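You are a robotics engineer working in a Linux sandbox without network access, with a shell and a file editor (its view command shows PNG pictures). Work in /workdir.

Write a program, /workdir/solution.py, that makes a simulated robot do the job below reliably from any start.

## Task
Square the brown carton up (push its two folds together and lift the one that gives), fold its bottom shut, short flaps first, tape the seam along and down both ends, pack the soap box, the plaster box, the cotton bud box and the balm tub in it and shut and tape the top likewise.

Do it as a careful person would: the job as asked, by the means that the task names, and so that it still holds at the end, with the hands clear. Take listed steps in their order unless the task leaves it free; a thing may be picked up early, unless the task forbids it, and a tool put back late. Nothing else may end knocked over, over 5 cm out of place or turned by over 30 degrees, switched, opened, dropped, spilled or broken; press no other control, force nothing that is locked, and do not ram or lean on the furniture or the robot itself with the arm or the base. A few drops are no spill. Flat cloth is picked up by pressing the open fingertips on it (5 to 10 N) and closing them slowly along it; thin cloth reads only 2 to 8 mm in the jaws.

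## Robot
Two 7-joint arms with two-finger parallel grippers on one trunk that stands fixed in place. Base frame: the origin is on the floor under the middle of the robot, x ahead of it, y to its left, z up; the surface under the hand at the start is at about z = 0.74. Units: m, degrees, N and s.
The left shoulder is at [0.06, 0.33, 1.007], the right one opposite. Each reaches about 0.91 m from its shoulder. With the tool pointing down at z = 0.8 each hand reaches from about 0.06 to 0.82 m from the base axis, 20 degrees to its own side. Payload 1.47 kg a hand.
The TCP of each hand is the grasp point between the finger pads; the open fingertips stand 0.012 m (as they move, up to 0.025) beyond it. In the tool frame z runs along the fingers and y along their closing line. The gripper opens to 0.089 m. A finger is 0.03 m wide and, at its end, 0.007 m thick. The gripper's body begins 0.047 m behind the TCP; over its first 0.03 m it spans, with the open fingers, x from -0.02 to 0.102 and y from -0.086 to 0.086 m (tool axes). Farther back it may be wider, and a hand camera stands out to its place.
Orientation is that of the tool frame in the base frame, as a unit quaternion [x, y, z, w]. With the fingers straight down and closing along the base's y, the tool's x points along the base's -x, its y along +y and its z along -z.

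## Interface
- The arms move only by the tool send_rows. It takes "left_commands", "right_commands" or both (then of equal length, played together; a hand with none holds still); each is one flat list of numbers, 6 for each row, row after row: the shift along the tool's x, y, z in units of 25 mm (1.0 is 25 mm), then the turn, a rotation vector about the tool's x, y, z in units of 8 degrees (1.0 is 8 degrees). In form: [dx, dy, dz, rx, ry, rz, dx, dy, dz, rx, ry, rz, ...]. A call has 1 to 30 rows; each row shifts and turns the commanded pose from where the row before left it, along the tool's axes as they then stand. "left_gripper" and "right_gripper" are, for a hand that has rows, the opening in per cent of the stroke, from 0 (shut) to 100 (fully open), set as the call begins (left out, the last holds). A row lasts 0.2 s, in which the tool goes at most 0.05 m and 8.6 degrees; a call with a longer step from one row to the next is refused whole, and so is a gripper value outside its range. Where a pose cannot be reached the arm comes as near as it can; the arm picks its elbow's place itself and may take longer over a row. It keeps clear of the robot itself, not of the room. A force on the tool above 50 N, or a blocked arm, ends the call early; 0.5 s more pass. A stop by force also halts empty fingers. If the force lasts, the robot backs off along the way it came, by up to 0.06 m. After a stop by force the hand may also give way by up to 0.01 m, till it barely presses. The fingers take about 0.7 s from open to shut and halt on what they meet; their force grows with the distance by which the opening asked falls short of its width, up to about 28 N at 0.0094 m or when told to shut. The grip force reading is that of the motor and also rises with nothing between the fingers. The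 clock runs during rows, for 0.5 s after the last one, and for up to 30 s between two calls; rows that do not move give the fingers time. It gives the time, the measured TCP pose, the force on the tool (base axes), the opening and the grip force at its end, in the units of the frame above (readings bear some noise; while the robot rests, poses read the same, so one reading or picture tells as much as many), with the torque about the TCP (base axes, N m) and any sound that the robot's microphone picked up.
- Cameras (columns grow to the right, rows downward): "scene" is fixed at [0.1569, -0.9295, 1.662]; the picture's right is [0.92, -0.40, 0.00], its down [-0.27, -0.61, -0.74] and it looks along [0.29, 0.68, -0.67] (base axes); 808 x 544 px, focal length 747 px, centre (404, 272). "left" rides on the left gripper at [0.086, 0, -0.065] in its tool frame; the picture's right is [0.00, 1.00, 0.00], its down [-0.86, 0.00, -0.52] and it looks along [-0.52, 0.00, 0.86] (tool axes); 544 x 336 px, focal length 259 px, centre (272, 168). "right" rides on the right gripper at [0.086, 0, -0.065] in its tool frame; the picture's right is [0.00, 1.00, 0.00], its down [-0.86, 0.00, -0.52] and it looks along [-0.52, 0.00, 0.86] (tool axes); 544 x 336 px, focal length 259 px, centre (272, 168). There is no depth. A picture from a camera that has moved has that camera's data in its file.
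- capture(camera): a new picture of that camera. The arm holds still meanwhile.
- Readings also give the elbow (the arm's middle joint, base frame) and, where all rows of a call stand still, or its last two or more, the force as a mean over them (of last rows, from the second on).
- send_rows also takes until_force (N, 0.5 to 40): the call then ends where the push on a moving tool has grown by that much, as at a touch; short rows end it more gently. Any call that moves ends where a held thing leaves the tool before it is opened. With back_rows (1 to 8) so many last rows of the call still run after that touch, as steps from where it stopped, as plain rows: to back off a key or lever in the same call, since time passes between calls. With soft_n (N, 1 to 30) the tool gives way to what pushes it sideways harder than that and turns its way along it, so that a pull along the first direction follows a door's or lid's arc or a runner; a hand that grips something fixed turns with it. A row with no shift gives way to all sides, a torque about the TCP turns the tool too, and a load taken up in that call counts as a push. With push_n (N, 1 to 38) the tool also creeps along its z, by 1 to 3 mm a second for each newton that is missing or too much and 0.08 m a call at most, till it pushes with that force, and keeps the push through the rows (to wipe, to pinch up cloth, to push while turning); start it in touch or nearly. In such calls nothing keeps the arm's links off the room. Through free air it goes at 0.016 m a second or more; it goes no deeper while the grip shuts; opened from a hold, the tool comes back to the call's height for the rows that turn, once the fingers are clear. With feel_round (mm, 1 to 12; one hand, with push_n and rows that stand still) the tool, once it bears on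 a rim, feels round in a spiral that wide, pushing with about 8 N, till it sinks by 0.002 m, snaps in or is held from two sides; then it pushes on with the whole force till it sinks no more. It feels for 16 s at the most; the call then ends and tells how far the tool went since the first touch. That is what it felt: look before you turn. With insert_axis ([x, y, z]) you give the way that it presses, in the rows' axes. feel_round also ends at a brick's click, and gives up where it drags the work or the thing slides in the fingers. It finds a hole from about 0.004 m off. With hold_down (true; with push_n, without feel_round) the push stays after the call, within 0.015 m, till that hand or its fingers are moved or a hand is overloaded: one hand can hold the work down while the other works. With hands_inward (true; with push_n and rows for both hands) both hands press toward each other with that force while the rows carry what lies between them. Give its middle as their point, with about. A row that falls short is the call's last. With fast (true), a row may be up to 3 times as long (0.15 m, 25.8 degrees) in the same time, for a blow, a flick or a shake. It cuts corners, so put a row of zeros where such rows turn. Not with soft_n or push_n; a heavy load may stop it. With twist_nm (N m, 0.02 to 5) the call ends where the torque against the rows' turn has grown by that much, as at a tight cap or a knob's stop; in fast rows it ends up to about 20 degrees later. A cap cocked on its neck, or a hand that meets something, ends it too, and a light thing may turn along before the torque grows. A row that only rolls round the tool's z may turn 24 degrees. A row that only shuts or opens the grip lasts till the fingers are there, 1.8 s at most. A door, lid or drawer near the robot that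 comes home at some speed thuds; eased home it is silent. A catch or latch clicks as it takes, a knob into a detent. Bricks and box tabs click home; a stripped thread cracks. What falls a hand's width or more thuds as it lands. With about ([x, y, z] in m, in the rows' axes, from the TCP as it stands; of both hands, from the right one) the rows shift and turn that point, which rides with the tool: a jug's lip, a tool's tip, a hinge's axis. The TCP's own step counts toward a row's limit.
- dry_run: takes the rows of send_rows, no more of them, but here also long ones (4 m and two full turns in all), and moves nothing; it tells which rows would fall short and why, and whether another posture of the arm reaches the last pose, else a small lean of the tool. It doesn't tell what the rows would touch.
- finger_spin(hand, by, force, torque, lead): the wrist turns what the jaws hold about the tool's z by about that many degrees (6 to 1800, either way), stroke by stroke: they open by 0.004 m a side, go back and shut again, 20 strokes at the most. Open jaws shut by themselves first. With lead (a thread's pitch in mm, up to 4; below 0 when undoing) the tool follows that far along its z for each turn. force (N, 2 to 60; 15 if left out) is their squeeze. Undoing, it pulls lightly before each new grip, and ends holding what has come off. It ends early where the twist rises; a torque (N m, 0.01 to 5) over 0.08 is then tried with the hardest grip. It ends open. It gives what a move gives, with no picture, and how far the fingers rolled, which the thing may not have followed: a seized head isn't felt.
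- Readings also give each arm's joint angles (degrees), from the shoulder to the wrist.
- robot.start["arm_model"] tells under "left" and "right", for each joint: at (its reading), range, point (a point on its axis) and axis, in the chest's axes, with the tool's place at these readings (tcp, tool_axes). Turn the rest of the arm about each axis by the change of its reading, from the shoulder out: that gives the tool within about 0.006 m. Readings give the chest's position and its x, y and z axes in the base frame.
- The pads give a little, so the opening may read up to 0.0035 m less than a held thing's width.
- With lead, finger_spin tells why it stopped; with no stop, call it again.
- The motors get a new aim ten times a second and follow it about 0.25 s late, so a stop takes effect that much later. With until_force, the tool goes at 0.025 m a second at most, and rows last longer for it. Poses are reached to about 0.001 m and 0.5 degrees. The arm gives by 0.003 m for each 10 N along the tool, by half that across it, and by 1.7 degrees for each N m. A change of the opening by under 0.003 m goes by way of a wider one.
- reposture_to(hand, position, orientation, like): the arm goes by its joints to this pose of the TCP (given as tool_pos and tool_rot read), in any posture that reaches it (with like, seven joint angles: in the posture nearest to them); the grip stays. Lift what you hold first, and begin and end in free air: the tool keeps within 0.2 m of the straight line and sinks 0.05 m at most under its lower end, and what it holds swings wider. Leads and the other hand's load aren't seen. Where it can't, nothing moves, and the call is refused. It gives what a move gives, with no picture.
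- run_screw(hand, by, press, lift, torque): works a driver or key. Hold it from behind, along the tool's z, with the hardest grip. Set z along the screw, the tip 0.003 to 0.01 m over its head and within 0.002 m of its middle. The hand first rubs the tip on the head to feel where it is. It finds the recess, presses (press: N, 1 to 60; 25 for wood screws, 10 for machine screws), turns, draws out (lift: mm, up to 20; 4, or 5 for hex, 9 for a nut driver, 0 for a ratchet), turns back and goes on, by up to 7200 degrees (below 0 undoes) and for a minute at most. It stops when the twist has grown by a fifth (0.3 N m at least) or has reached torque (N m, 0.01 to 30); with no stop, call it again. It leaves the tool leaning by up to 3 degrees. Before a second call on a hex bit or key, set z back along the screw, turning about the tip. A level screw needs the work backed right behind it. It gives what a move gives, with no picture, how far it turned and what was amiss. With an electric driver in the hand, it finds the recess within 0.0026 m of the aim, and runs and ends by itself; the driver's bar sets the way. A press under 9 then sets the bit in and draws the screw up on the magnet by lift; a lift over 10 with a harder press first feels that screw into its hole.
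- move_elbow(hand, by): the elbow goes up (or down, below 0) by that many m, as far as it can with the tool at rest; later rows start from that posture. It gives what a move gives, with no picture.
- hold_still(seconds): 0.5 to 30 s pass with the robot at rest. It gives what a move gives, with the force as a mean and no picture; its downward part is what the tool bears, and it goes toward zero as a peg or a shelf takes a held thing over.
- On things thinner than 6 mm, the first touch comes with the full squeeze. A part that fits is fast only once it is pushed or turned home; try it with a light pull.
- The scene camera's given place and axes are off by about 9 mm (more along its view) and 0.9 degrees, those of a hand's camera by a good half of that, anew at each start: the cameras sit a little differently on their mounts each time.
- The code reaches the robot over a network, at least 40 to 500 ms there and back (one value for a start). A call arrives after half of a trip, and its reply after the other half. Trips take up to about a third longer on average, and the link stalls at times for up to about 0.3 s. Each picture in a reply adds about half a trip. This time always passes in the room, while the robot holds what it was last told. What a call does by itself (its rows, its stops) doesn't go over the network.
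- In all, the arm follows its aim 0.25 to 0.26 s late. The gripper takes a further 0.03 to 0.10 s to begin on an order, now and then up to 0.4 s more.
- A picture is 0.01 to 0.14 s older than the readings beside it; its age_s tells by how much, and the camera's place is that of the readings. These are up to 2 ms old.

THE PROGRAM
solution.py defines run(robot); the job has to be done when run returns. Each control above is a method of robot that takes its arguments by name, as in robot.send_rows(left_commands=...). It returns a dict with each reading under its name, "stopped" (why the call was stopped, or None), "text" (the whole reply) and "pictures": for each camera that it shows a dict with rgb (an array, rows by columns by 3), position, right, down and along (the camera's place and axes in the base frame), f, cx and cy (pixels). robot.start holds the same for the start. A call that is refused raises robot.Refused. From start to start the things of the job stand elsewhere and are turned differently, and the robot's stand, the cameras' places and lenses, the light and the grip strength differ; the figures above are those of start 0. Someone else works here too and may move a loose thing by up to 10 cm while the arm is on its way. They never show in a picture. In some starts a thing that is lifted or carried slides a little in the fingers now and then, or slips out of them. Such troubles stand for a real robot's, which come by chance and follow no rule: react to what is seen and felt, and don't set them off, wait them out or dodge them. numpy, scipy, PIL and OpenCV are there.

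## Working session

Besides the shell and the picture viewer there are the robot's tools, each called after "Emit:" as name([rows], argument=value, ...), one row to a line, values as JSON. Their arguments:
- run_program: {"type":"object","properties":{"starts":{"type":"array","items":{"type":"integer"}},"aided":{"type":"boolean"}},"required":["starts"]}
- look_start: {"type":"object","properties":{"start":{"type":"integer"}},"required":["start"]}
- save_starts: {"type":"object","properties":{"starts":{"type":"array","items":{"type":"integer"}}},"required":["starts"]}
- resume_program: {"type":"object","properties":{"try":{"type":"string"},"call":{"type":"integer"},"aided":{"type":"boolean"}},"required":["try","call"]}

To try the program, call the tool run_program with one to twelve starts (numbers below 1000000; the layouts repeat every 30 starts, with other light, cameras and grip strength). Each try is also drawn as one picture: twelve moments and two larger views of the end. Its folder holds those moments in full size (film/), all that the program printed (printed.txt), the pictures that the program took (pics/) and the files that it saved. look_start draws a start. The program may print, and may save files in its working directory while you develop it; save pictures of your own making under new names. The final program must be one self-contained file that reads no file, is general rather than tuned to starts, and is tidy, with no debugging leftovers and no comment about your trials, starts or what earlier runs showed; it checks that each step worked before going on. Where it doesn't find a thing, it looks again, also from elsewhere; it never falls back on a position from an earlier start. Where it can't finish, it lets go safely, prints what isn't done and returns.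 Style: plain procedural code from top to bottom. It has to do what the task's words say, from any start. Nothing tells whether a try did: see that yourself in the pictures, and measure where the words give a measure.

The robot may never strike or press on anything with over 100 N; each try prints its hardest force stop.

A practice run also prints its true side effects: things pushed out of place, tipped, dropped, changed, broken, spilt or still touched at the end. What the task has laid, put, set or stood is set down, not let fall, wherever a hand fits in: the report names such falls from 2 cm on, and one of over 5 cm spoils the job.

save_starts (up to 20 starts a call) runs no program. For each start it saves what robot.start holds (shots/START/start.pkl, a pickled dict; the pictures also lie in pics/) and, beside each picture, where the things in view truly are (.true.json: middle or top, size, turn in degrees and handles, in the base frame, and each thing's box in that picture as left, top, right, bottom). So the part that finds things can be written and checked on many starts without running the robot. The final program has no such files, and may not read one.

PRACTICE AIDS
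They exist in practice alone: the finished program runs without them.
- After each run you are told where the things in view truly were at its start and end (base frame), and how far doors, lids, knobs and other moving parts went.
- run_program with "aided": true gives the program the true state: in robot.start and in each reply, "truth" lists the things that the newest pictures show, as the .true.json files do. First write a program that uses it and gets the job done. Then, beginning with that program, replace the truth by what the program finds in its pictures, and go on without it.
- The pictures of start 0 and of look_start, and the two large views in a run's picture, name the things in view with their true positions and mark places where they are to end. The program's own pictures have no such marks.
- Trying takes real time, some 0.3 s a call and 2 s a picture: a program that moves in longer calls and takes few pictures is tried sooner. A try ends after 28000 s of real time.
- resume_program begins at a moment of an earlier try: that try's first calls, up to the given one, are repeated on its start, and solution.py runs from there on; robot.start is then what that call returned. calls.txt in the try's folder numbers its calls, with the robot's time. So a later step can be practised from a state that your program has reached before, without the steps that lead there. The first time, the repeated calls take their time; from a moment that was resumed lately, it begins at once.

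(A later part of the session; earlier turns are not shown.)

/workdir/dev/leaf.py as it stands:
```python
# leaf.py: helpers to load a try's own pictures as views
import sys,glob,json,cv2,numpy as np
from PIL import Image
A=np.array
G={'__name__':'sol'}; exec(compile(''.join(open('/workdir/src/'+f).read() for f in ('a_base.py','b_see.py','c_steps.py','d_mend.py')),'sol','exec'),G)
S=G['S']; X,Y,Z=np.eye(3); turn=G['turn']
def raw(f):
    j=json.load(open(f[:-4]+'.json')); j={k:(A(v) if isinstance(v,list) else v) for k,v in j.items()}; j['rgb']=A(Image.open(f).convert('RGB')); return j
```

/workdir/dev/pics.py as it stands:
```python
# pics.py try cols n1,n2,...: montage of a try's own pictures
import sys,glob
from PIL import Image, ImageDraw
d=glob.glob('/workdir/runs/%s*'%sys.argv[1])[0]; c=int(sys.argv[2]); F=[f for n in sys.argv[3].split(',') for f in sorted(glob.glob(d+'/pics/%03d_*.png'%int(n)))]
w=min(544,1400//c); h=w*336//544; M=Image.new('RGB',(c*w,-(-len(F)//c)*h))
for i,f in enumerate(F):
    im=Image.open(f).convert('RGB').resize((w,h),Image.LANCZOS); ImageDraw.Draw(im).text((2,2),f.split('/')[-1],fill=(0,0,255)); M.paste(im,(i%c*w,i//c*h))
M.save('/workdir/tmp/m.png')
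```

View /workdir/runs/077_start239/film.png

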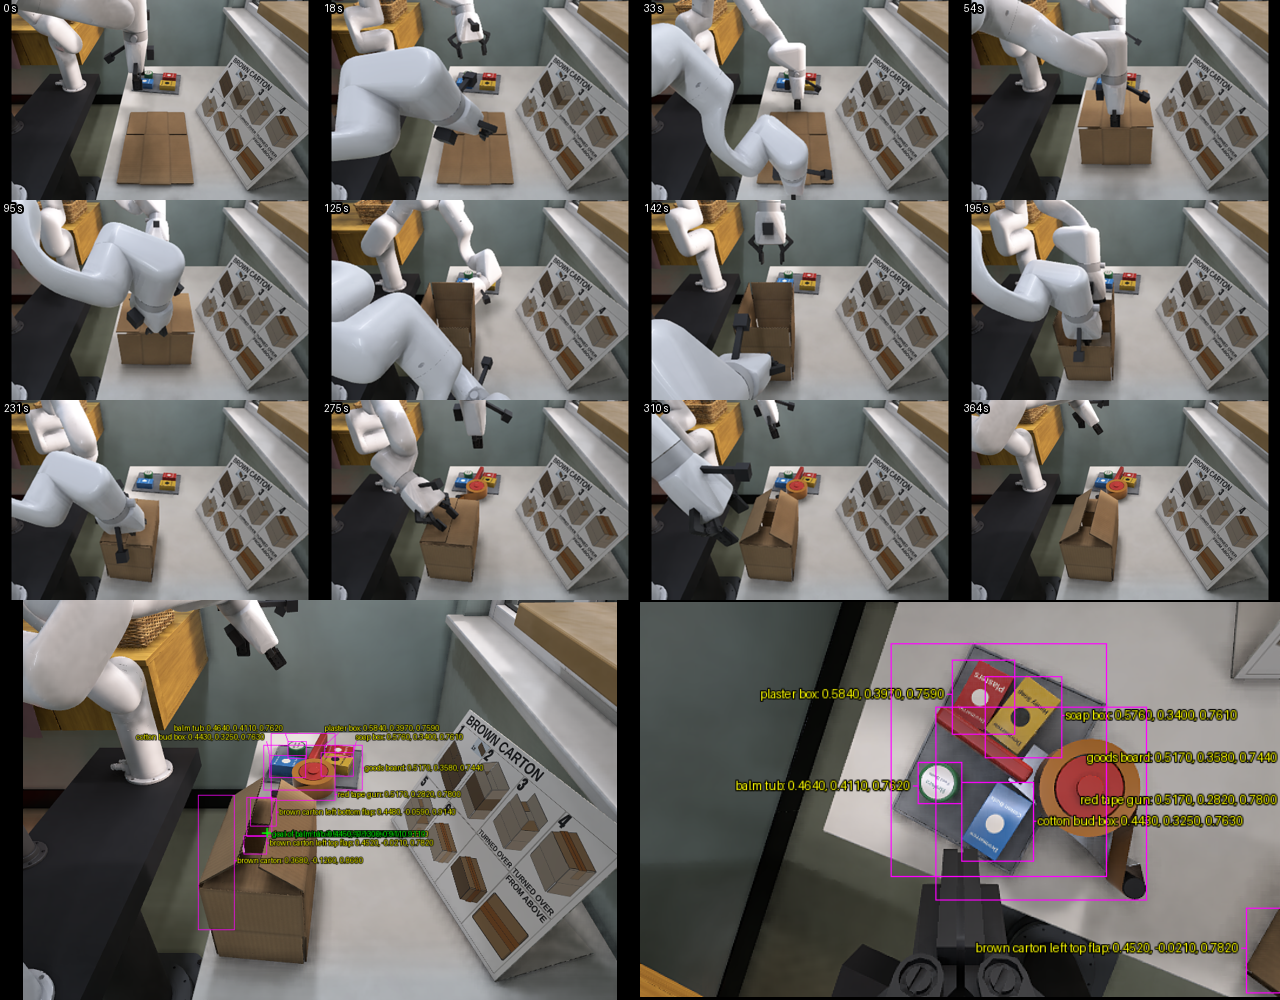

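```bash
cd /workdir && cat src/d_mend.py
```

```text
# ---------------------------------------------------------------- putting things right

def let_go():
    """Draw the hands back, put down what they hold, and lift them clear."""
    S.update({hand: measured(hand) for hand in HANDS})
    for hand in ("right", "left"):
        joints = reading(hand, "joint angles")
        if abs(joints[6]) > 172:
            # A wrist at the end of its roll keeps the arm from following.
            go({hand: (S[hand][0], forward(hand, np.r_[joints[:6], 0.92 * joints[6]])[1])}, spin=3)
        if not S["way out"][hand] and S[hand][0][2] < 1.0:
            shift(hand, 0.035 * (Z if hand in S["holding"] else -S[hand][1][:, 2]), step=0.01)
        while S["way out"][hand]:
            go({hand: S["way out"][hand].pop()}, step=0.012, spin=3)
    rise(["left"])
    for hand, (least, taken_at) in list(S["holding"].items()):
        if taken_at:
            go({hand: shifted(taken_at, Z * 0.22)}, step=0.03, spin=6)
            go({hand: shifted(taken_at, Z * 0.08)}, step=0.03)
            go({hand: taken_at}, until_force=4)
            release(hand, least + 0.025)
        else:
            return_gun()
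    rise(height=1.06)


def find_carton():
    """Look for the carton from above, in any stance and with its flaps at any fold that a broken-off step may leave."""
    box = S["box"]
    others = [{"angle": angle} for angle in (2.0, 35.0, 65.0, 90.0) if box["stance"] == "lying"]
    others += [{"stance": stance} for stance in STANCES if box["angle"] > 70]
    others += [folded(box, short, short, long, long) for short, long in ((0, 0), (85, 0), (85, 50), (90, 90))]
    for ahead, reach in ((0, 0.09), (0.1, 0.18), (-0.08, 0.18)):
        views = [look_down(hand, box["mid"][0] + ahead, box["mid"][1] + 0.2 * SIDES[hand]) for hand in HANDS]
        found = carton_in(views, [nudge_box({**box, **other}, np.zeros(8)) for other in [{}] + others], 45, reach)
        if found:
            S["box"] = found
            return
    raise Trouble("the carton is not to be seen")


def find_leaflet(hand):
    """Narrow the room that is kept free for the leaflet down to where it is seen to stand."""
    leaflet = leaflet_in(look_down(hand, S["back"][0] + 0.09, S["back"][1], lean=-15))
    if leaflet:
        S["leaflet"] = board(leaflet, 0.215)


def look_twice(hand, spot):
    """Two views of a spot on the table, from places where the carton does not hide it."""
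    box, views = S["box"], []
    target = np.array([np.clip(spot[0], 0.3, 0.7), spot[1], TABLE + 0.03])
    ahead, along = (target - box["mid"]) @ box["v"], (target - box["mid"]) @ box["u"]
    if abs(ahead) < HALF_W and abs(along) < HALF_L:
        middle, aside = (target + box["mid"]) / 2, 0.06 * box["u"]
    elif abs(along) - HALF_L > abs(ahead) - HALF_W:
        middle, aside = target + 0.04 * np.sign(along) * box["u"], 0.08 * box["v"]
    else:
        middle, aside = target + 0.04 * np.sign(ahead) * box["v"], 0.08 * box["u"]
    out = (middle - shoulder(hand)) * [1, 1, 0]
    x, y, _ = middle - unit(out) * max(0, norm(out) - 0.57)
    if y < S["shelf"][1] + 0.15:
        x = min(x, S["shelf"][0] - 0.05 - abs(aside[0]))
    for side in (1, -1):
        eye = np.array([max(x, 0.38 + abs(aside[0])), y, TABLE + 0.46]) + side * aside
        with suppress(S["robot"].Refused):
            swing(hand, off_shelf(camera_pose(target, target - eye, norm(target - eye), -X)), CAMERA_FAR)
        views.append(photo(hand))
    return views


def find_stray(hand, name, near):
    """Look for a thing that may lie anyhow: first where it was lost, then all round the carton, and at last from right above it."""
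    tilts = [turn(Y, pitch) @ turn(X, roll) for pitch, roll in product((0, 25, 50, -20), range(0, 360, 45))]
    (x, y, z), other = S["box"]["mid"], HANDS[hand == "left"]
    swing(other, (np.array([0.35, 0.42 * SIDES[other], 1.06]), tool_axes(-Z, X)), CAMERA_FAR)
    grip(hand, STROKE)
    spots, thing = [near, (x + 0.1, y + 0.15), (x + 0.1, y - 0.15), (x, y + 0.3 * SIDES[hand]), (x - 0.11, y)], None
    while spots:
        spot, glimpse = spots.pop(0), thing
        views = S["views"] = look_twice(hand, spot)
        if name in GOODS:
            thing = good_in(views, name) or good_in(views[::-1], name)
        else:
            floors = product(views, (TABLE, z + HALF_H))
            thing = gun_in(views, [guess for view, floor in floors for guess in gun_guesses(view, tilts, floor)])
        if glimpse or thing and norm(thing[0][:2] - spot[:2]) < 0.04:
            if spot[0] > S["back"][0] - 0.12:
                find_leaflet(hand)
            return thing or glimpse
        if thing:
            spots.insert(0, thing[0])
    raise Trouble("the %s is not to be seen" % name)


def distances(points):
    """How far each of the points is from the leaflet and the carton."""
    gaps = []
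    for part in carton_shape(S["box"]) + [S["leaflet"]]:
        edges = part[[4, 2, 1]] - part[0]
        gaps.append(np.linalg.norm(points - part[0] - np.clip((points - part[0]) @ edges.T / (edges ** 2).sum(1), 0, 1) @ edges, axis=1))
    return np.min(gaps, 0)


def room(poses, width):
    """How far a hand that is this wide open stays from the table, the leaflet and the carton."""
    half = [(x, width / 2 + 0.003, z, 0.005) for x in (-0.011, 0.011) for z in (0.018, 0.0)]
    half += [(0, width / 2 + 0.015, -0.035, 0.014), (0, 0.04 + 0.38 * width, -0.055, 0.012), (0, 0.028, -0.07, 0.026), (0, 0.022, -0.105, 0.033)]
    middle = [(0, 0, -0.15, 0.043), (-0.042, 0, -0.106, 0.022), (0.055, 0, -0.115, 0.015), (0.095, 0, -0.086, 0.025)]
    balls = np.vstack([half, np.array(half) * [1, -1, 1, 1], middle])
    at = np.vstack([position + balls[:, :3] @ axes.T for position, axes in poses])
    return (np.minimum(distances(at), at[:, 2] - TABLE) - np.tile(balls[:, 3], len(poses))).min()


def route(poses):
    return [pose for a, b in zip(poses, poses[1:]) for pose in between(a, b, 4)]


def reachable(hand, poses):
    """Whether the arm can go through these poses one after the other."""
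    try:
        joints = posture(hand, poses[0], CAMERA_FAR)
        for pose in route(poses):
            joints = solve(hand, pose, joints)
    except Trouble:
        return False
    return True


def way_up(pose, opening):
    """Poses from one at the table up into the open. They go aside where the carton keeps the hand from drawing back from under the shelf."""
    ways = []
    for aside in (0, -0.08, 0.08, -0.16, 0.16, -0.24):
        ready = shifted(pose, -0.1 * pose[1][:, 2])
        gate = shifted(ready, aside * Y)
        ways.append([ready, gate, off_shelf(gate), shifted(off_shelf(gate), Z * max(0, 1.02 - ready[0][2]))])
    return max(ways, key=lambda way: min(room(route(way), opening), 0.01) - 0.02 * norm(way[1][0] - way[0][0]))


def reach_in(hand, points, closings, opening, depth=0.0, leans=lambda fingers: True):
    """Bring the fingertips a depth past the first of the points, closing along one of the lines.

    The hand is as upright as there is room for at all the points, but not as it was in a try before. Returns whether there was room."""
    options = []
    for closing, sign, pitch, roll in product(closings, (1, -1), range(-45, 46, 15), range(-30, 31, 10)):
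        axes = closing_along(sign * closing, -Z) @ turn(Y, pitch) @ turn(X, roll)
        poses = [place(point, axes, [0, 0, tip_length(opening - 0.02) - depth]) for point in points]
        arms = [norm(position - WRIST * axes[:, 2] - shoulder(hand)) for position, _ in poses]
        if axes[0, 0] > -0.1 and axes[2, 2] < -0.6 and leans(axes[:, 2]) and 0.3 < min(arms) <= max(arms) < 0.68:
            spare = room([shifted(pose, -back * axes[:, 2]) for pose, back in product(poses, (0, 0.03, 0.06, 0.1))], opening)
            tries = sum(norm(position - poses[0][0]) < 0.02 and norm(tried - axes) < 0.3 for position, tried in S["reached"])
            if spare > -0.003:
                options.append((2 * abs(roll) + abs(pitch) + 50 * axes[2, 2] - 8000 * min(spare, 0.008) + 30 * tries, poses))
    for _, poses in sorted(options, key=lambda option: option[0]):
        down, up = way_up(poses[0], opening)[::-1], way_up(poses[-1], opening)
        if room(route(down) + route(up), opening) > -0.003 and reachable(hand, down + poses + up):
            S["reached"].append(poses[0])
            swing(hand, off_shelf(down[0], beside=0.5), CAMERA_FAR)
            grip(hand, opening)
            for pose in down:
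                advance(hand, pose, touch)
            advance(hand, poses[0], touch, force=6)
            return True
    return False


def draw_out(hand, step):
    """Draw a hand up from the table, to where nothing is above it."""
    S["way out"][hand] = []
    for pose in way_up(S[hand], reading(hand, "width"))[:3]:
        go({hand: pose}, step=step)


def seize(hand, point, closings, width, *how):
    """Grip a stray thing of this width and draw it up. Returns whether there was room for the hand."""
    if not reach_in(hand, [point], closings, width + 0.02, *how):
        return False
    grip(hand, 0)
    if abs(reading(hand, "width") - width) > 0.012:
        grip(hand, width + 0.02)
        raise Trouble("the fingers did not get the stray thing")
    S["holding"][hand] = (width - 0.012, S[hand])
    draw_out(hand, 0.008)
    return True


def shove(hand, parts, middle, goal):
    """Push a stray thing that lies too close to the carton to be gripped into the open, as nearly toward the goal as there is room for."""
    corners, outlines = np.vstack(parts), [cv2.convexHull(np.float32(part[:, :2])) for part in parts]
    middle = np.array([middle[0], middle[1], TABLE + 0.016])
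    for way in sorted((turn(Z, yaw) @ X for yaw in range(0, 360, 15)), key=lambda way: way @ (middle - goal)):
        start, end = middle, middle + 0.05 * way
        while max(cv2.pointPolygonTest(outline, start[:2], True) for outline in outlines) > -0.024:
            start = start - 0.004 * way
        gaps = [distances(corners + far * way).min() for far in (0, 0.03, 0.06, 0.1)]
        if min(gaps) > min(gaps[0], 0.02) - 0.005 and end[0] + 0.05 * way[0] > min(middle[0], S["work"][0]) - 0.01:
            if reach_in(hand, [start, middle, end], [way, np.cross(Z, way)], 0):
                shift(hand, end - start, until_force=12)
                shift(hand, -0.015 * way, step=0.005)
                draw_out(hand, 0.015)
                return rise(height=1.06)
    raise Trouble("the hand finds no room beside the stray thing")


def set_down(hand, spot, end_heading, height, toward=0 * Y):
    """Carry what the hand has seized to a spot, over the carton if need be, and lower it till the fingertips are at about the height.

    A thing that stood on edge is leant toward one side, so that it comes to lie flat."""
    (start, axes), width, mid = S[hand], reading(hand, "width"), S["box"]["mid"]
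    crossing = (start - mid)[1] * np.sign((spot - mid)[1]) < HALF_L + 0.08
    high = np.vstack(carton_shape(S["box"]))[:, 2].max() + 0.17 if crossing else 0.96
    axes = closing_along(axes[:, 1] * [1, 1, 0], axes[:, 2])
    yaw = np.clip(end_heading, -110, 110) - heading(axes)
    leant = Rotation.from_rotvec(np.radians(42) * np.cross(Z, toward)).as_matrix()
    end = place(np.array([spot[0], spot[1], TABLE + height]), leant @ turn(Z, yaw) @ axes, [0, 0, TIP])
    for k, beside in ((0, 0.13), (0, 0.5), (0.5, 0.5), (1, 0.5)):
        point = (start + (end[0] - start) * k) * [1, 1, 0] + Z * high
        outward = tool_axes(cos(22) * -Z + sin(22) * unit((point - shoulder(hand)) * [1, 1, 0]), turn(Z, yaw * k) @ axes[:, 0])
        go({hand: off_shelf((point, outward), beside)}, step=0.02, spin=5)
    go({hand: shifted(end, Z * 0.13)}, step=0.02, spin=5)
    go({hand: end}, until_force=3)
    go({hand: end}, until_force=5, widths={hand: width - 0.003})
    release(hand, width + 0.025)
    shift(hand, -0.08 * end[1][:, 2], step=0.01)
    rise(height=1.06)


def fetch_gun(near):
    """Bring a tape gun that fell back to its place, the right way up. It is turned over at a free spot beside that place."""
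    home = S["home"]
    free = np.array([S["back"][0] - 0.155, min(home[0][1] - 0.03, S["box"]["mid"][1] - 0.34), TABLE + GUN_HALF])
    for _ in range(9):
        gun = find_stray("right", "tape gun", near)
        if at_home(gun):
            return
        (nose, across, face), hub, near = gun[1].T, gun[0] + gun[1] @ GUN_HUB, free
        if face[2] < -0.97 and norm(gun[0] - free) < 0.05 and nose[0] < -cos(30):
            lift_gun(level(gun))
            return_gun()
            continue
        if abs(face[2]) > 0.75:
            # The side plate covers the handle's neck where it lies uppermost.
            neck = np.array([-0.05 if face[2] > 0 else -0.062, GUN_GRIP[1], 0])
            if seize("right", gun[0] + gun[1] @ neck, [across], 0.021, 0.01, lambda fingers: fingers @ nose > -0.1):
                goal = home if face[2] > 0 else (free, turn(Y, 180))
                yaw = (heading(goal[1]) - heading(gun[1]) + 180) % 360 - 180
                set_down("right", goal[0] + goal[1] @ neck, heading(S["right"][1]) + yaw, 0.018)
                continue
        elif seize("right", hub, [face], 2 * GUN_HALF, -0.02, lambda fingers: fingers @ nose < 0.5):
            set_down("right", free, 0, 0.05, Y * np.sign(face @ S["right"][1][:, 1]))
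            continue
        shove("right", gun_shape(gun), hub, home[0])
        near = hub
    raise Trouble("the tape gun cannot be brought back")


def fetch_good(name, near):
    """Lay one of the goods that fell flat on a free spot. One that fell into the carton stays there if it lies flat or cannot be gripped."""
    width, _, height = GOODS[name]
    for _ in range(7):
        good = find_stray("left", name, near)
        flat, tall = abs(good[1][2, 2]) > cos(45), np.abs(good[1][2]) @ GOODS[name]
        S["packed"].pop(name, None)
        quarter = min(free_quarters(), key=lambda quarter: -quarter[0] * (good[0] - S["box"]["mid"]) @ S["box"]["u"])
        if in_carton(good) and good[0][2] + tall / 2 < CARTON_FLOOR + height + 0.012:
            S["packed"][name] = quarter
        if name in S["packed"] or handy(name, good):
            return
        if name == "balm tub" and flat:
            closings = [good[1] @ turn(Z, yaw) @ X for yaw in range(0, 180, 30)]
        else:
            closings = [good[1][:, 0 if flat else 2]]
        others = [other[0] for other in (good_in(S["views"][:1], other) for other in GOODS if other != name) if other]
        spots = [S["box"]["mid"] + [x, y, 0] for x, y in product((0.06, 0.11, 0.16), (0.25, 0.31, 0.37, 0.43, 0.49))]
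        near = max(spots, key=lambda spot: min([0.14] + [norm((other - spot)[:2]) for other in others]))
        if seize("left", good[0], closings, width if flat else height, 0.02 - tall / 2):
            set_down("left", near, 0, 0.005, Y * (not flat))
        elif in_carton(good):
            S["packed"][name] = quarter
            return
        else:
            shove("left", good_shape(name, good), good[0], near)
            near = good[0]
    raise Trouble("the %s cannot be brought back" % name)


# ---------------------------------------------------------------- the job

def attempt(step, *arguments):
    """Do a step. Where it goes wrong, put things in order and do it again. Returns whether it was done."""
    for tries in range(10):
        try:
            if tries:
                let_go()
            if tries and "box" in S:
                find_carton()
                if S["astray"] == "tape gun":
                    fetch_gun(S["lost at"])
                elif S["astray"]:
                    fetch_good(S["astray"], S["lost at"])
                S["astray"] = None
                if step is not carry_carton and S["stance"] != "lying" and not in_place(S["box"]):
                    if S["box"]["stance"] != S["stance"]:
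                        raise Trouble("the carton has fallen over")
                    carry_carton(0, 0, S["stance"])
            step(*arguments)
            return True
        except (Trouble, S["robot"].Refused) as trouble:
            print("Trouble:", trouble)
            S["lost at"] = S["right" if S["astray"] == "tape gun" else "left"][0]
    return False


def run(robot):
    S.clear()
    S.update({"robot": robot, "now": robot.start, "heard": [], "white": {}, "holding": {}, "way out": {hand: [] for hand in HANDS},
              "shelf": np.array([2.0, 0, 0]), "astray": None, "stance": "lying", "rolled": False, "strips": [], "packed": {}, "reached": []})
    S.update({hand: measured(hand) for hand in HANDS})
    steps = [("find the carton", survey), ("square the carton", square_up),
             ("stand it bottom up", carry_carton, -10, 80, "bottom up"),
             ("fold the bottom's short flaps", fold_short_flaps), ("shut and tape the bottom", shut_and_tape),
             ("lay it on its side", carry_carton, 80, -10, "lying"), ("stand it upright", carry_carton, 80, -10, "upright"),
             *[("pack the " + name, pack, name) for name in GOODS],
             ("fold the top's short flaps", fold_short_flaps), ("shut and tape the top", shut_and_tape)]
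    while steps and attempt(*steps[0][1:]):
        steps.pop(0)
    if steps:
        print("Not done:", ", ".join(step[0] for step in steps))
        with suppress(Trouble, robot.Refused):
            let_go()
```

```bash
cd /workdir && tail -62 runs/077_start239/calls.txt | tr '\n' ';'; echo; ls runs/077_start239/pics/*.png | sed 's/.*\///' | tail -22 | tr '\n' ' '
```

```text
91 226.4 s send_rows;92 227.5 s send_rows;93 229.2 s send_rows;94 230.9 s send_rows;95 232.4 s send_rows;96 232.5 s capture;97 235.2 s reposture_to;98 236.9 s reposture_to;99 238.9 s send_rows;100 239.1 s capture;101 241.3 s send_rows;102 247.1 s send_rows;103 247.3 s capture;104 249.4 s send_rows;105 251.7 s send_rows;106 253.7 s send_rows;107 260.3 s send_rows;108 261.9 s send_rows;109 263.6 s send_rows;110 264.8 s hold_still;111 264.9 s capture;112 268.6 s send_rows;113 271.4 s send_rows;114 273.3 s send_rows;115 275.4 s send_rows;116 276.5 s send_rows;117 279.4 s send_rows;118 282.6 s send_rows;119 287.5 s send_rows;120 292.3 s send_rows;121 294.7 s send_rows;122 296.5 s send_rows;123 298.4 s reposture_to;124 300.3 s send_rows;125 300.5 s capture;126 302.4 s reposture_to;127 304.4 s send_rows;128 304.6 s capture;129 310.5 s reposture_to;130 312.0 s reposture_to;131 313.5 s send_rows;132 316.3 s reposture_to;133 316.4 s capture;134 318.9 s reposture_to;135 319.1 s capture;136 326.8 s reposture_to;137 326.9 s capture;138 328.7 s reposture_to;139 328.9 s capture;140 337.3 s reposture_to;141 339.4 s send_rows;142 340.2 s send_rows;143 347.2 s send_rows;144 348.1 s send_rows;145 348.9 s send_rows;146 352.7 s send_rows;147 354.6 s send_rows;148 355.4 s send_rows;149 356.3 s send_rows;150 359.8 s send_rows;151 360.6 s send_rows;152 361.8 s send_rows;
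054_left.png 055_right.png 061_left.png 062_right.png 072_left.png 073_right.png 087_left.png 088_right.png 098_left.png 099_right.png 105_left.png 106_right.png 118_right.png 122_right.png 126_right.png 135_right.png 151_left.png 154_right.png 160_right.png 162_right.png 164_right.png 167_right.png 
```

View /workdir/runs/077_start229/film.png

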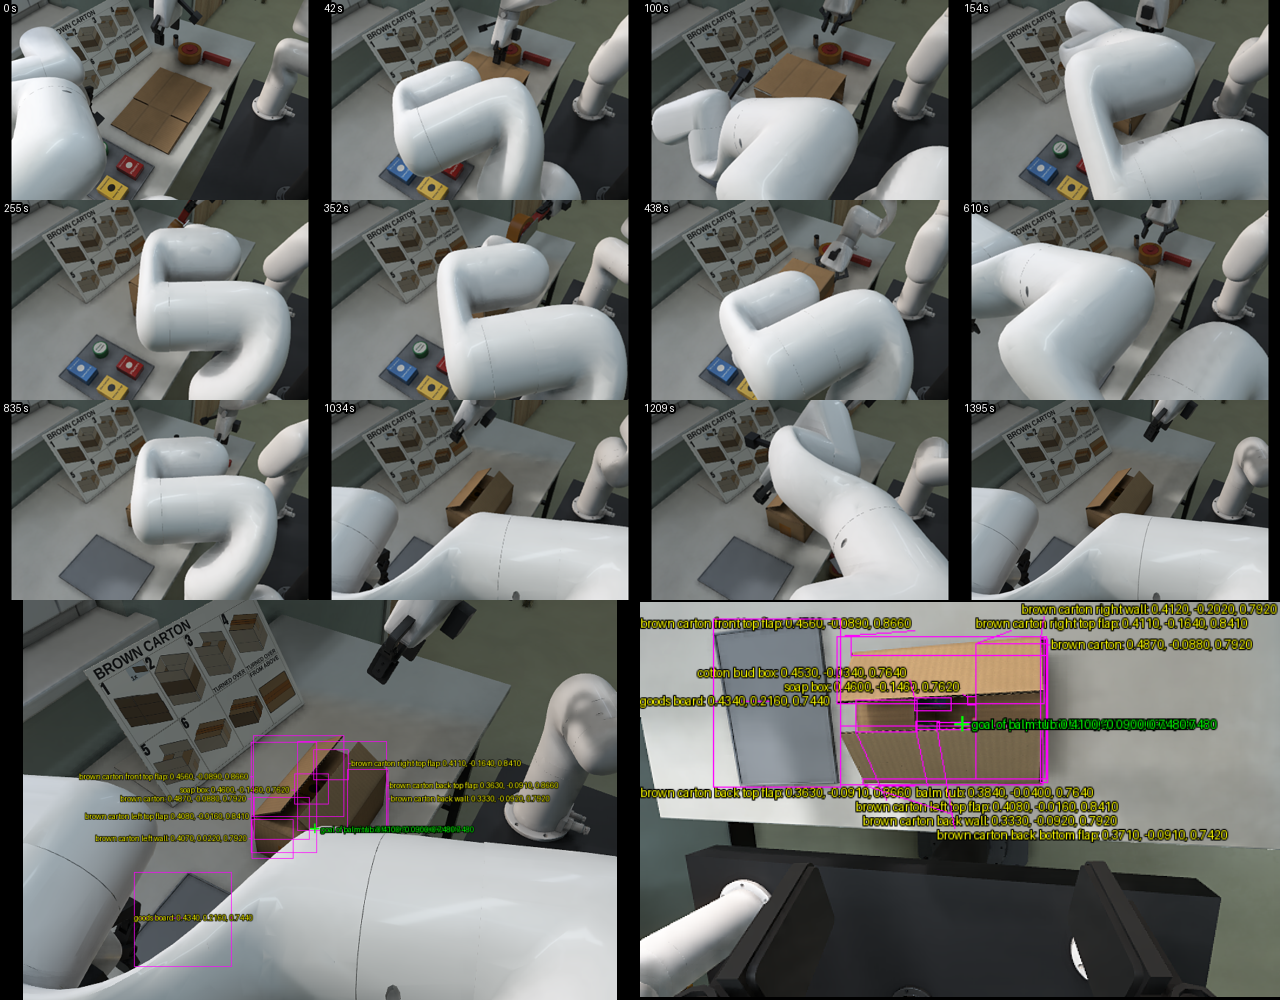

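```bash
cd /workdir && cat src/a_base.py
```

```text
"""Square a flat carton, shut and tape its bottom, pack four goods in it, shut and tape its top.

Lengths are in metres and angles in degrees. A pose is (position, 3 x 3 axes) of a TCP. A carton's
own level axes are u (along its length, to the left) and v (across it, away from the robot).
"""
import re
from contextlib import suppress
from functools import partial
from itertools import product

import cv2
import numpy as np
from scipy.spatial.transform import Rotation

X, Y, Z = np.eye(3)
HANDS = ("left", "right")
SIDES = {"left": 1, "right": -1}
TABLE = 0.74

# The gripper, in tool axes.
STROKE = 0.089
TIP = 0.0243
WRIST = 0.27
CAMERA_AT = np.array([0.086, 0.0, -0.065])
CAMERA_AXES = np.array([[0, -0.8565, -0.5163], [1, 0, 0], [0, -0.5163, 0.8565]])
# Wrist joint angles that pick an arm's posture.
CAMERA_FAR, CAMERA_OUT, CAMERA_UP, FROM_NEAR = (0, 70, 0), (20, 60, 90), (75, 55, -145), (-70, 20, 90)

# The carton: half its outer length, width and shut height, and the height of its middle by stance.
HALF_L, HALF_W, HALF_H, FLAP = 0.113, 0.0785, 0.0525, 0.075
STANCES = {"lying": 0, "bottom up": 90, "upright": -90}
MIDDLE = {"lying": 0.0785, "bottom up": 0.126, "upright": 0.0525}

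# The tape gun, in its own axes: x from handle to nose, z up as it lies.
ROLLER, ROLLER_R = np.array([0.142, -0.0505, 0.0]), 0.012
GUN_HUB = np.array([0.0368, 0.0095, 0.0])
GUN_NOSE = np.array([0.152, -0.019, -0.029])
GUN_GRIP = np.array([-0.095, -0.017, -0.006])
GUN_HALF = 0.029
GUN_WEIGHT, GUN_MASS_AT = 4.0, np.array([0.035, 0.0, 0.0])

# The goods: width, length and height.
GOODS = {"soap box": (0.052, 0.082, 0.030), "plaster box": (0.050, 0.075, 0.026),
         "cotton bud box": (0.050, 0.085, 0.034), "balm tub": (0.052, 0.052, 0.033)}
TRAY_TOP, CARTON_FLOOR = TABLE + 0.006, TABLE + 0.007
# A box is gripped off its middle, so that it reaches farther toward the carton's end wall than the hand can.
OFF_MIDDLE = 0.007

# Colours as a hue, its tolerance and the least saturation, in the plane of log(red / green) and log(blue / green).
COLOURS = {"card": (-47, 23, 0.16), "tape": (-52, 20, 0.3), "red": (0, 24, 0.3), "soap box": (-81, 11, 0.34),
           "plaster box": (0, 20, 0.3), "cotton bud box": (135, 28, 0.26), "balm tub": (-150, 28, 0.2)}

S = {}


class Trouble(Exception):
    """A step did not go as it should."""


# ---------------------------------------------------------------- geometry

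def sin(a):
    return np.sin(np.radians(a))


def cos(a):
    return np.cos(np.radians(a))


def norm(v):
    return float(np.linalg.norm(v))


def unit(v):
    return np.asarray(v, float) / norm(v)


def turn(axis, angle):
    x, y, z = unit(axis)
    k = np.array([[0, -z, y], [z, 0, -x], [-y, x, 0]])
    return np.eye(3) + sin(angle) * k + (1 - cos(angle)) * k @ k


def rotvec(axes):
    return Rotation.from_matrix(axes).as_rotvec()


def tool_axes(z, x):
    z = unit(z)
    x = unit(x - z * (x @ z))
    return np.column_stack([x, np.cross(z, x), z])


def closing_along(y, z):
    return tool_axes(y, z)[:, [1, 2, 0]]


def heading(axes):
    return float(np.degrees(np.arctan2(axes[1, 0], axes[0, 0])))


def tip_length(width):
    return float(np.interp(width, [0, 0.0127, 0.036, 0.0623, STROKE], [TIP, 0.0251, 0.0246, 0.0208, 0.0123]))


def place(point, axes, offset):
    """The pose that brings a point of the tool (offset) to a point in the room."""
    return point - axes @ np.asarray(offset, float), axes


def shifted(pose, by):
    return pose[0] + by, pose[1]


def camera_pose(target, along, distance, down):
    """The pose from which a hand's camera looks at the target, with its picture's down as given."""
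    view = tool_axes(along, down)
    camera = np.column_stack([-view[:, 1], view[:, 0], view[:, 2]])
    return place(target - view[:, 2] * distance, Rotation.from_matrix(camera @ CAMERA_AXES.T).as_matrix(), CAMERA_AT)


# ---------------------------------------------------------------- arm model

def shoulder(hand):
    return np.array([0.06, 0.33 * SIDES[hand], 1.007])


def forward(hand, joints):
    """The TCP's position and axes, the Jacobian and the elbow at these joint angles."""
    model, chest = S["robot"].start["arm_model"][hand], np.array(S["robot"].start["chest position"])
    axes, shift, points, hinges = np.eye(3), np.zeros(3), [], []
    for axis, point, rest, angle in zip(model["axis"], model["point"], model["at"], joints):
        point = chest + point
        points.append(axes @ point + shift)
        hinges.append(axes @ unit(axis))
        step = turn(axis, angle - rest)
        shift, axes = shift + axes @ (point - step @ point), axes @ step
    tcp, hinges = axes @ (chest + model["tcp"]) + shift, np.array(hinges)
    jacobian = np.vstack([np.cross(hinges, tcp - points).T, 0.3 * hinges.T])
    return tcp, Rotation.from_matrix(axes @ np.array(model["tool_axes"]).T).as_matrix(), jacobian, points[3]


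def solve(hand, pose, joints):
    limits = np.array(S["robot"].start["arm_model"][hand]["range"])
    for _ in range(80):
        tcp, axes, jacobian, _ = forward(hand, joints)
        error = np.r_[pose[0] - tcp, 0.3 * rotvec(pose[1] @ axes.T)]
        if norm(error) < 2e-4:
            return joints
        step = jacobian.T @ np.linalg.solve(jacobian @ jacobian.T + 1e-4 * np.eye(6), error)
        joints = np.clip(joints + np.degrees(step * min(1, 0.3 / np.abs(step).max())), limits[:, 0] + 3, limits[:, 1] - 3)
    raise Trouble("a pose is out of the %s arm's reach" % hand)


def posture(hand, pose, wrist):
    """Joint angles for a pose, with the wrist near the given angles and the elbow high."""
    limits = np.array(S["robot"].start["arm_model"][hand]["range"])

    def cost(q):
        return 0.02 * (((2 * q - limits.sum(1)) / (limits[:, 1] - limits[:, 0])) ** 8).sum() - forward(hand, q)[3][2]

    joints = solve(hand, pose, np.array([25, 15, 0, 120, *wrist], float))
    for _ in range(60):
        free = np.linalg.svd(forward(hand, joints)[2])[2][-1]
        slope = cost(joints + free) - cost(joints - free)
        if abs(slope) < 2e-5:
            break
        joints = solve(hand, pose, joints - free * np.clip(slope * 4000, -6, 6))
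    return joints


# ---------------------------------------------------------------- moving

def reading(hand, name):
    return np.array(S["now"][hand + "_" + name], float)


def measured(hand):
    return reading(hand, "tool_pos"), Rotation.from_quat(reading(hand, "tool_rot")).as_matrix()


def between(a, b, count):
    spin = rotvec(a[1].T @ b[1])
    return [(a[0] + (b[0] - a[0]) * k, a[1] @ Rotation.from_rotvec(spin * k).as_matrix())
            for k in np.linspace(0, 1, count + 1)[1:]]


def commands(start, path):
    rows = []
    for a, b in zip([start] + path, path):
        rows += [*(a[1].T @ (b[0] - a[0]) / 0.025), *(np.degrees(rotvec(a[1].T @ b[1])) / 8)]
    return [float(x) for x in rows]


def note(reply):
    S["now"] = reply
    for line in re.findall(r"heard:(.*)", reply["text"]):
        S["heard"] += re.findall(r"[a-z]+", line)


def play(paths, widths=None, **options):
    """Run the hands along their lists of poses. Returns False where a touch ended the move."""
    count = len(next(iter(paths.values())))
    while count:
        call = dict(options)
        before = {hand: measured(hand) for hand in HANDS}
        for hand, path in paths.items():
            call[hand + "_commands"] = commands(S[hand], path[:30])
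            S[hand] = path[:30][-1]
            if widths and hand in widths:
                call[hand + "_gripper"] = float(np.clip(100 * widths[hand] / STROKE, 0, 100))
        note(S["robot"].send_rows(**call))
        stopped, short = S["now"]["stopped"], "out of reach" in S["now"]["text"]
        if stopped or short:
            for hand in HANDS:
                if hand in paths:
                    S[hand] = measured(hand)
                elif stopped and "measured one" in stopped:
                    # A stop also takes the push off a hand that stands still.
                    note(S["robot"].send_rows(**{hand + "_commands": commands(before[hand], between(before[hand], S[hand], 2))}))
        for hand, (least, _) in list(S["holding"].items()):
            if reading(hand, "width") < least:
                del S["holding"][hand]
                raise Trouble("a thing slipped out of the %s hand" % hand)
        if short:
            raise Trouble("a pose is out of reach")
        if stopped and "as was asked" in stopped:
            return False
        if stopped and "left the tool" not in stopped:
            raise Trouble("the arm met something")
        if stopped:
            # Fingers that merely lift off a surface stop the call too: go on from where the hands are.
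            row = int(re.search(r"row (\d+)", stopped).group(1)) - 1
            paths = {hand: between(S[hand], path[min(row, count - 1)], 3) + path[row + 1:] for hand, path in paths.items()}
        else:
            paths = {hand: path[30:] for hand, path in paths.items()}
        count = len(next(iter(paths.values())))
    return True


def go(targets, step=0.04, spin=8.0, rows=1, widths=None, **options):
    """Move the hands straight to their poses, by at most step and spin a row."""
    for hand, (position, axes) in targets.items():
        rows = max(rows, norm(position - S[hand][0]) / step, np.degrees(norm(rotvec(S[hand][1].T @ axes))) / spin)
    return play({hand: between(S[hand], pose, int(np.ceil(rows))) for hand, pose in targets.items()}, widths, **options)


def sweep(poses_at, values, widths=None, **options):
    """Move through poses_at(value), one row for each value."""
    stations = [poses_at(value) for value in values]
    return play({hand: [poses[hand] for poses in stations] for hand in stations[0]}, widths, **options)


def span(a, b, step):
    return np.linspace(a, b, int(abs(b - a) / step) + 2)[1:]


def shift(hand, by, **options):
    return go({hand: shifted(S[hand], by)}, **options)


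def grip(hand, width):
    go({hand: S[hand]}, rows=4, widths={hand: width})


def wait(seconds):
    note(S["robot"].hold_still(seconds=seconds))


def swing(hand, pose, wrist):
    """Take an empty hand through free air to a pose, in the posture that the wrist angles pick."""
    start, goal = reading(hand, "joint angles"), posture(hand, pose, wrist)
    lowest = min(S[hand][0][2], pose[0][2])
    for k in np.linspace(0, 1, int(np.abs(goal - start).max() / 70) + 2)[1:]:
        joints = start + (goal - start) * k
        position, axes = pose if k == 1 else forward(hand, joints)[:2]
        position = np.maximum(position, [-1, -1, lowest])
        joints = solve(hand, (position, axes), joints)
        note(S["robot"].reposture_to(hand=hand, position=position.tolist(), like=joints.tolist(),
                                     orientation=Rotation.from_matrix(axes).as_quat().tolist()))
        if S["now"]["stopped"]:
            S[hand] = measured(hand)
            raise Trouble("the arm met something")
        S[hand] = (position, axes)


def off_shelf(pose, beside=0.13):
    """A pose drawn back till the wrist can rise past the edge of the shelf, unless it is this far beside it, and the hand is clear of it."""
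    wrist, *others = (pose[0] + pose[1] @ at - S["shelf"] for at in (-WRIST * Z, -0.105 * Z, CAMERA_AT))
    back = max([(wrist[0] + 0.07) * (wrist[1] < beside)] + [x + 0.05 for x, y, z in others if y < beside and z > -0.04])
    return shifted(pose, -X * back) if back > 0 else pose


def rise(hands=HANDS, height=1.0):
    """Lift the hands to a height where they clear all things on the table, and draw in one that would get out of reach."""
    low = {}
    for hand in [hand for hand in hands if S[hand][0][2] < height - 0.005]:
        if off_shelf(S[hand]) is not S[hand]:
            go({hand: off_shelf(S[hand])}, step=0.02)
        position, axes = shifted(S[hand], Z * (height - S[hand][0][2]))
        arm = position - WRIST * axes[:, 2] - shoulder(hand)
        low[hand] = (position - unit(arm * [1, 1, 0]) * 1.2 * max(0, norm(arm) - 0.69), axes)
    if low:
        go(low, step=0.03)


def release(hand, width):
    del S["holding"][hand]
    grip(hand, width)


def advance(hand, pose, move=go, **options):
    """Move into a narrow place, and keep the way back out of it."""
    S["way out"][hand].append(S[hand])
    move({hand: pose}, **options)


def touch(targets, force=8, **options):
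    """Move where nothing should be in the way, and stop where something is."""
    if not go(targets, until_force=force, **options):
        raise Trouble("a hand met something on its way")
```

```bash
cd /workdir && ls runs/077_start229/pics/*.png | sed 's/.*\///;s/.png//' | tr '\n' ' '; echo; cat dev/preset.py; cat dev/mk.sh
```

```text
000_left 000_right 000_scene 006_right 013_left 016_left 017_right 022_left 023_right 054_left 055_right 061_left 062_right 072_left 073_right 087_left 088_right 098_left 099_right 105_left 106_right 118_right 122_right 126_right 135_right 142_right 208_right 216_right 224_left 225_right 230_left 231_right 240_left 241_right 246_left 247_right 256_left 257_right 262_left 265_left 274_left 275_right 290_left 291_right 300_left 301_right 307_left 310_left 318_left 319_right 334_left 335_right 341_left 344_left 352_left 353_right 368_left 369_right 378_left 379_right 384_left 387_left 395_left 396_right 411_left 412_right 422_left 423_right 432_left 433_right 440_left 441_right 451_right 456_right 460_right 468_right 480_left 484_right 489_right 491_right 493_right 495_right 498_right 525_right 527_right 548_left 551_right 556_right 558_right 561_right 563_right 567_right 569_right 571_right 573_right 576_right 578_right 582_left 585_right 590_right 592_right 594_right 596_right 599_right 601_right 604_right 606_right 609_right 611_right 615_left 618_right 623_right 625_right 627_right 629_right 632_right 634_right 636_right 638_right 642_right 644_right 648_left 651_right 656_right 658_right 660_right 662_right 665_right 667_right 669_right 671_right 674_right 676_right 680_left 684_right 689_right 691_right 693_right 695_right 698_right 700_right 702_right 704_right 707_right 709_right 713_left 716_right 721_right 723_right 726_right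 728_right 731_right 733_right 735_right 737_right 740_right 742_right 746_left 749_right 754_right 756_right 758_right 760_right 763_right 765_right 767_right 769_right 772_right 775_right 779_left 782_right 787_right 789_right 791_right 793_right 796_right 798_right 800_right 802_right 805_right 807_right 
# preset.py try 'python statements' : dev solution.py that starts in mid-job, with the survey redone from the try's pictures
exec(open('/workdir/dev/leaf.py').read())
import subprocess
class R:
    def capture(s,camera): return {'pictures':{camera:s.p}}
d=glob.glob('/workdir/runs/%s*'%sys.argv[1])[0]; F=[f for f in sorted(glob.glob(d+'/pics/*.png')) if '/000_' not in f][:4]
S['robot']=r=R(); S['white']={}; S['mount']={h:np.zeros(6) for h in ('left','right')}; V=[]
for f in F: r.p=raw(f); V.append(G['photo'](f.split('_')[-1][:-4]))
flat={"u":Y,"v":X,"angle":2.0,"stance":"lying","bottom":np.zeros(4),"top":np.zeros(4)}
box=G['carton_in'](V[:1],[{**flat,"mid":s} for s in G['blobs'](V[0],G['coloured'](V[0],'card'),.747)],42,.03); S['box']=box=G['calibrate'](V,box); x,y=G['front_wall'](box)[:2]
home=G['level'](G['gun_in'](V[:1],G['gun_guesses'](V[0],[np.eye(3)])) or (A([x+.08,y-.4,.769]),np.eye(3))); print(x,y,home[0],G['heading'](home[1]))
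subprocess.run('bash dev/mk.sh see',shell=True,cwd='/workdir'); s=open('/workdir/solution.py').read()
pre='''    array, float32 = np.array, np.float32
    S.update(mount=%r, white=%r, home=%r); x, y = %r, %r
    S.update(work=np.array([max(0.405, x - 0.087), max(-0.135, y - 0.155), TABLE]), back=np.array([x + 0.185, y - 0.05, TABLE]), shelf=np.array([x + 0.19, y - 0.235, 1.245]))
    S["leaflet"] = board(leaning(S["back"], 0), 0.27)
    def preset(stance, bottom, astray, first, last):
        S.update(stance=stance, astray=astray, box=dict(mid=work_spot(stance) + Z * MIDDLE[stance], u=Y, v=X, angle=90., stance=stance, bottom=np.full(4, bottom), top=np.zeros(4)))
        S["lost at"] = S["box"]["mid"] + [0, -.2 if astray == "tape gun" else .15, 0]
        steps[:] = steps[first:last]; step, once = steps[0][1], [1]
        def broken(*a):
            if once and once.pop(): raise Trouble("preset")
            step(*a)
        steps[0] = (steps[0][0], broken, *steps[0][2:])
    %s
'''%(S['mount'],S['white'],home,float(x),float(y),sys.argv[2])
open('/workdir/solution.py','w').write(s.replace('    while steps and attempt(',pre+'    while steps and attempt('))
#!/bin/bash
# mk.sh truth|see [try N]
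cd /workdir
{ cat src/a_base.py; [ $1 = truth ] && cat src/b_truth.py || cat src/b_see.py; cat src/c_steps.py src/d_mend.py; [ $1 = see ] && sed -n '/^def true_box/,/^def see_carton/p' src/b_truth.py | head -n -1
if [ -n "$2" ]; then echo "_SRC='$(ls -d /workdir/runs/$2*)/rec.pkl'; _N=$3"; else echo "_SRC=None; _N=0"; fi; echo "_DROP=${DROP:-None}; _STOP=${STOP:-None}"; cat dev/proxy2.py; } > solution.py; python -m py_compile solution.py
```

```bash
cd /workdir && cp old/final_076.py /tmp/keep.py; python dev/pics.py 077_start229 3 460,468,480,484,489,491,493,495,498,525,527,548 && sed -n 420,520p runs/077_start229/calls.txt | tr '\n' ';'
```

```text
420 851.1 s send_rows;421 852.2 s hold_still;422 852.3 s capture;423 856.3 s send_rows;424 859.3 s send_rows;425 860.1 s send_rows;426 861.1 s send_rows;427 866.3 s send_rows;428 870.3 s send_rows;429 872.1 s send_rows;430 873.3 s send_rows;431 874.5 s send_rows;432 876.3 s reposture_to;433 877.9 s send_rows;434 878.0 s capture;435 879.9 s reposture_to;436 881.9 s send_rows;437 882.0 s capture;438 887.7 s reposture_to;439 889.2 s reposture_to;440 890.7 s send_rows;441 892.6 s reposture_to;442 892.7 s capture;443 894.3 s reposture_to;444 894.4 s capture;445 899.2 s reposture_to;446 899.3 s capture;447 901.5 s reposture_to;448 901.6 s capture;449 907.1 s reposture_to;450 908.6 s send_rows;451 908.7 s capture;452 911.4 s reposture_to;453 913.4 s reposture_to;454 915.0 s send_rows;455 916.8 s send_rows;456 920.7 s send_rows;457 921.5 s send_rows;458 922.3 s send_rows;459 926.9 s send_rows;460 928.7 s send_rows;461 932.0 s send_rows;462 932.8 s send_rows;463 933.6 s send_rows;464 936.5 s send_rows;465 937.4 s send_rows;466 940.2 s send_rows;467 943.0 s send_rows;468 946.0 s send_rows;469 951.4 s send_rows;470 952.4 s send_rows;471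 954.2 s send_rows;472 956.6 s send_rows;473 958.4 s send_rows;474 959.4 s reposture_to;475 961.0 s send_rows;476 963.6 s reposture_to;477 963.7 s capture;478 965.5 s reposture_to;479 965.6 s capture;480 973.0 s reposture_to;481 974.8 s send_rows;482 975.6 s send_rows;483 981.6 s send_rows;484 982.4 s send_rows;485 983.2 s send_rows;486 987.8 s send_rows;487 989.4 s send_rows;488 992.6 s send_rows;489 993.4 s send_rows;490 994.2 s send_rows;491 996.0 s send_rows;492 996.8 s send_rows;493 997.8 s send_rows;494 1000.2 s send_rows;495 1001.5 s send_rows;496 1003.9 s reposture_to;497 1005.4 s reposture_to;498 1006.8 s send_rows;499 1006.9 s capture;500 1008.8 s reposture_to;501 1010.8 s send_rows;502 1010.9 s capture;503 1015.2 s reposture_to;504 1017.4 s reposture_to;505 1018.8 s send_rows;506 1021.5 s reposture_to;507 1021.6 s capture;508 1023.5 s reposture_to;509 1023.6 s capture;510 1025.9 s reposture_to;511 1028.6 s reposture_to;512 1028.7 s capture;513 1031.1 s reposture_to;514 1031.2 s capture;515 1034.3 s reposture_to;516 1035.9 s reposture_to;517 1036.0 s capture;518 1037.7 s reposture_to;519 1037.9 s capture;520 1039.9 s reposture_to;
```

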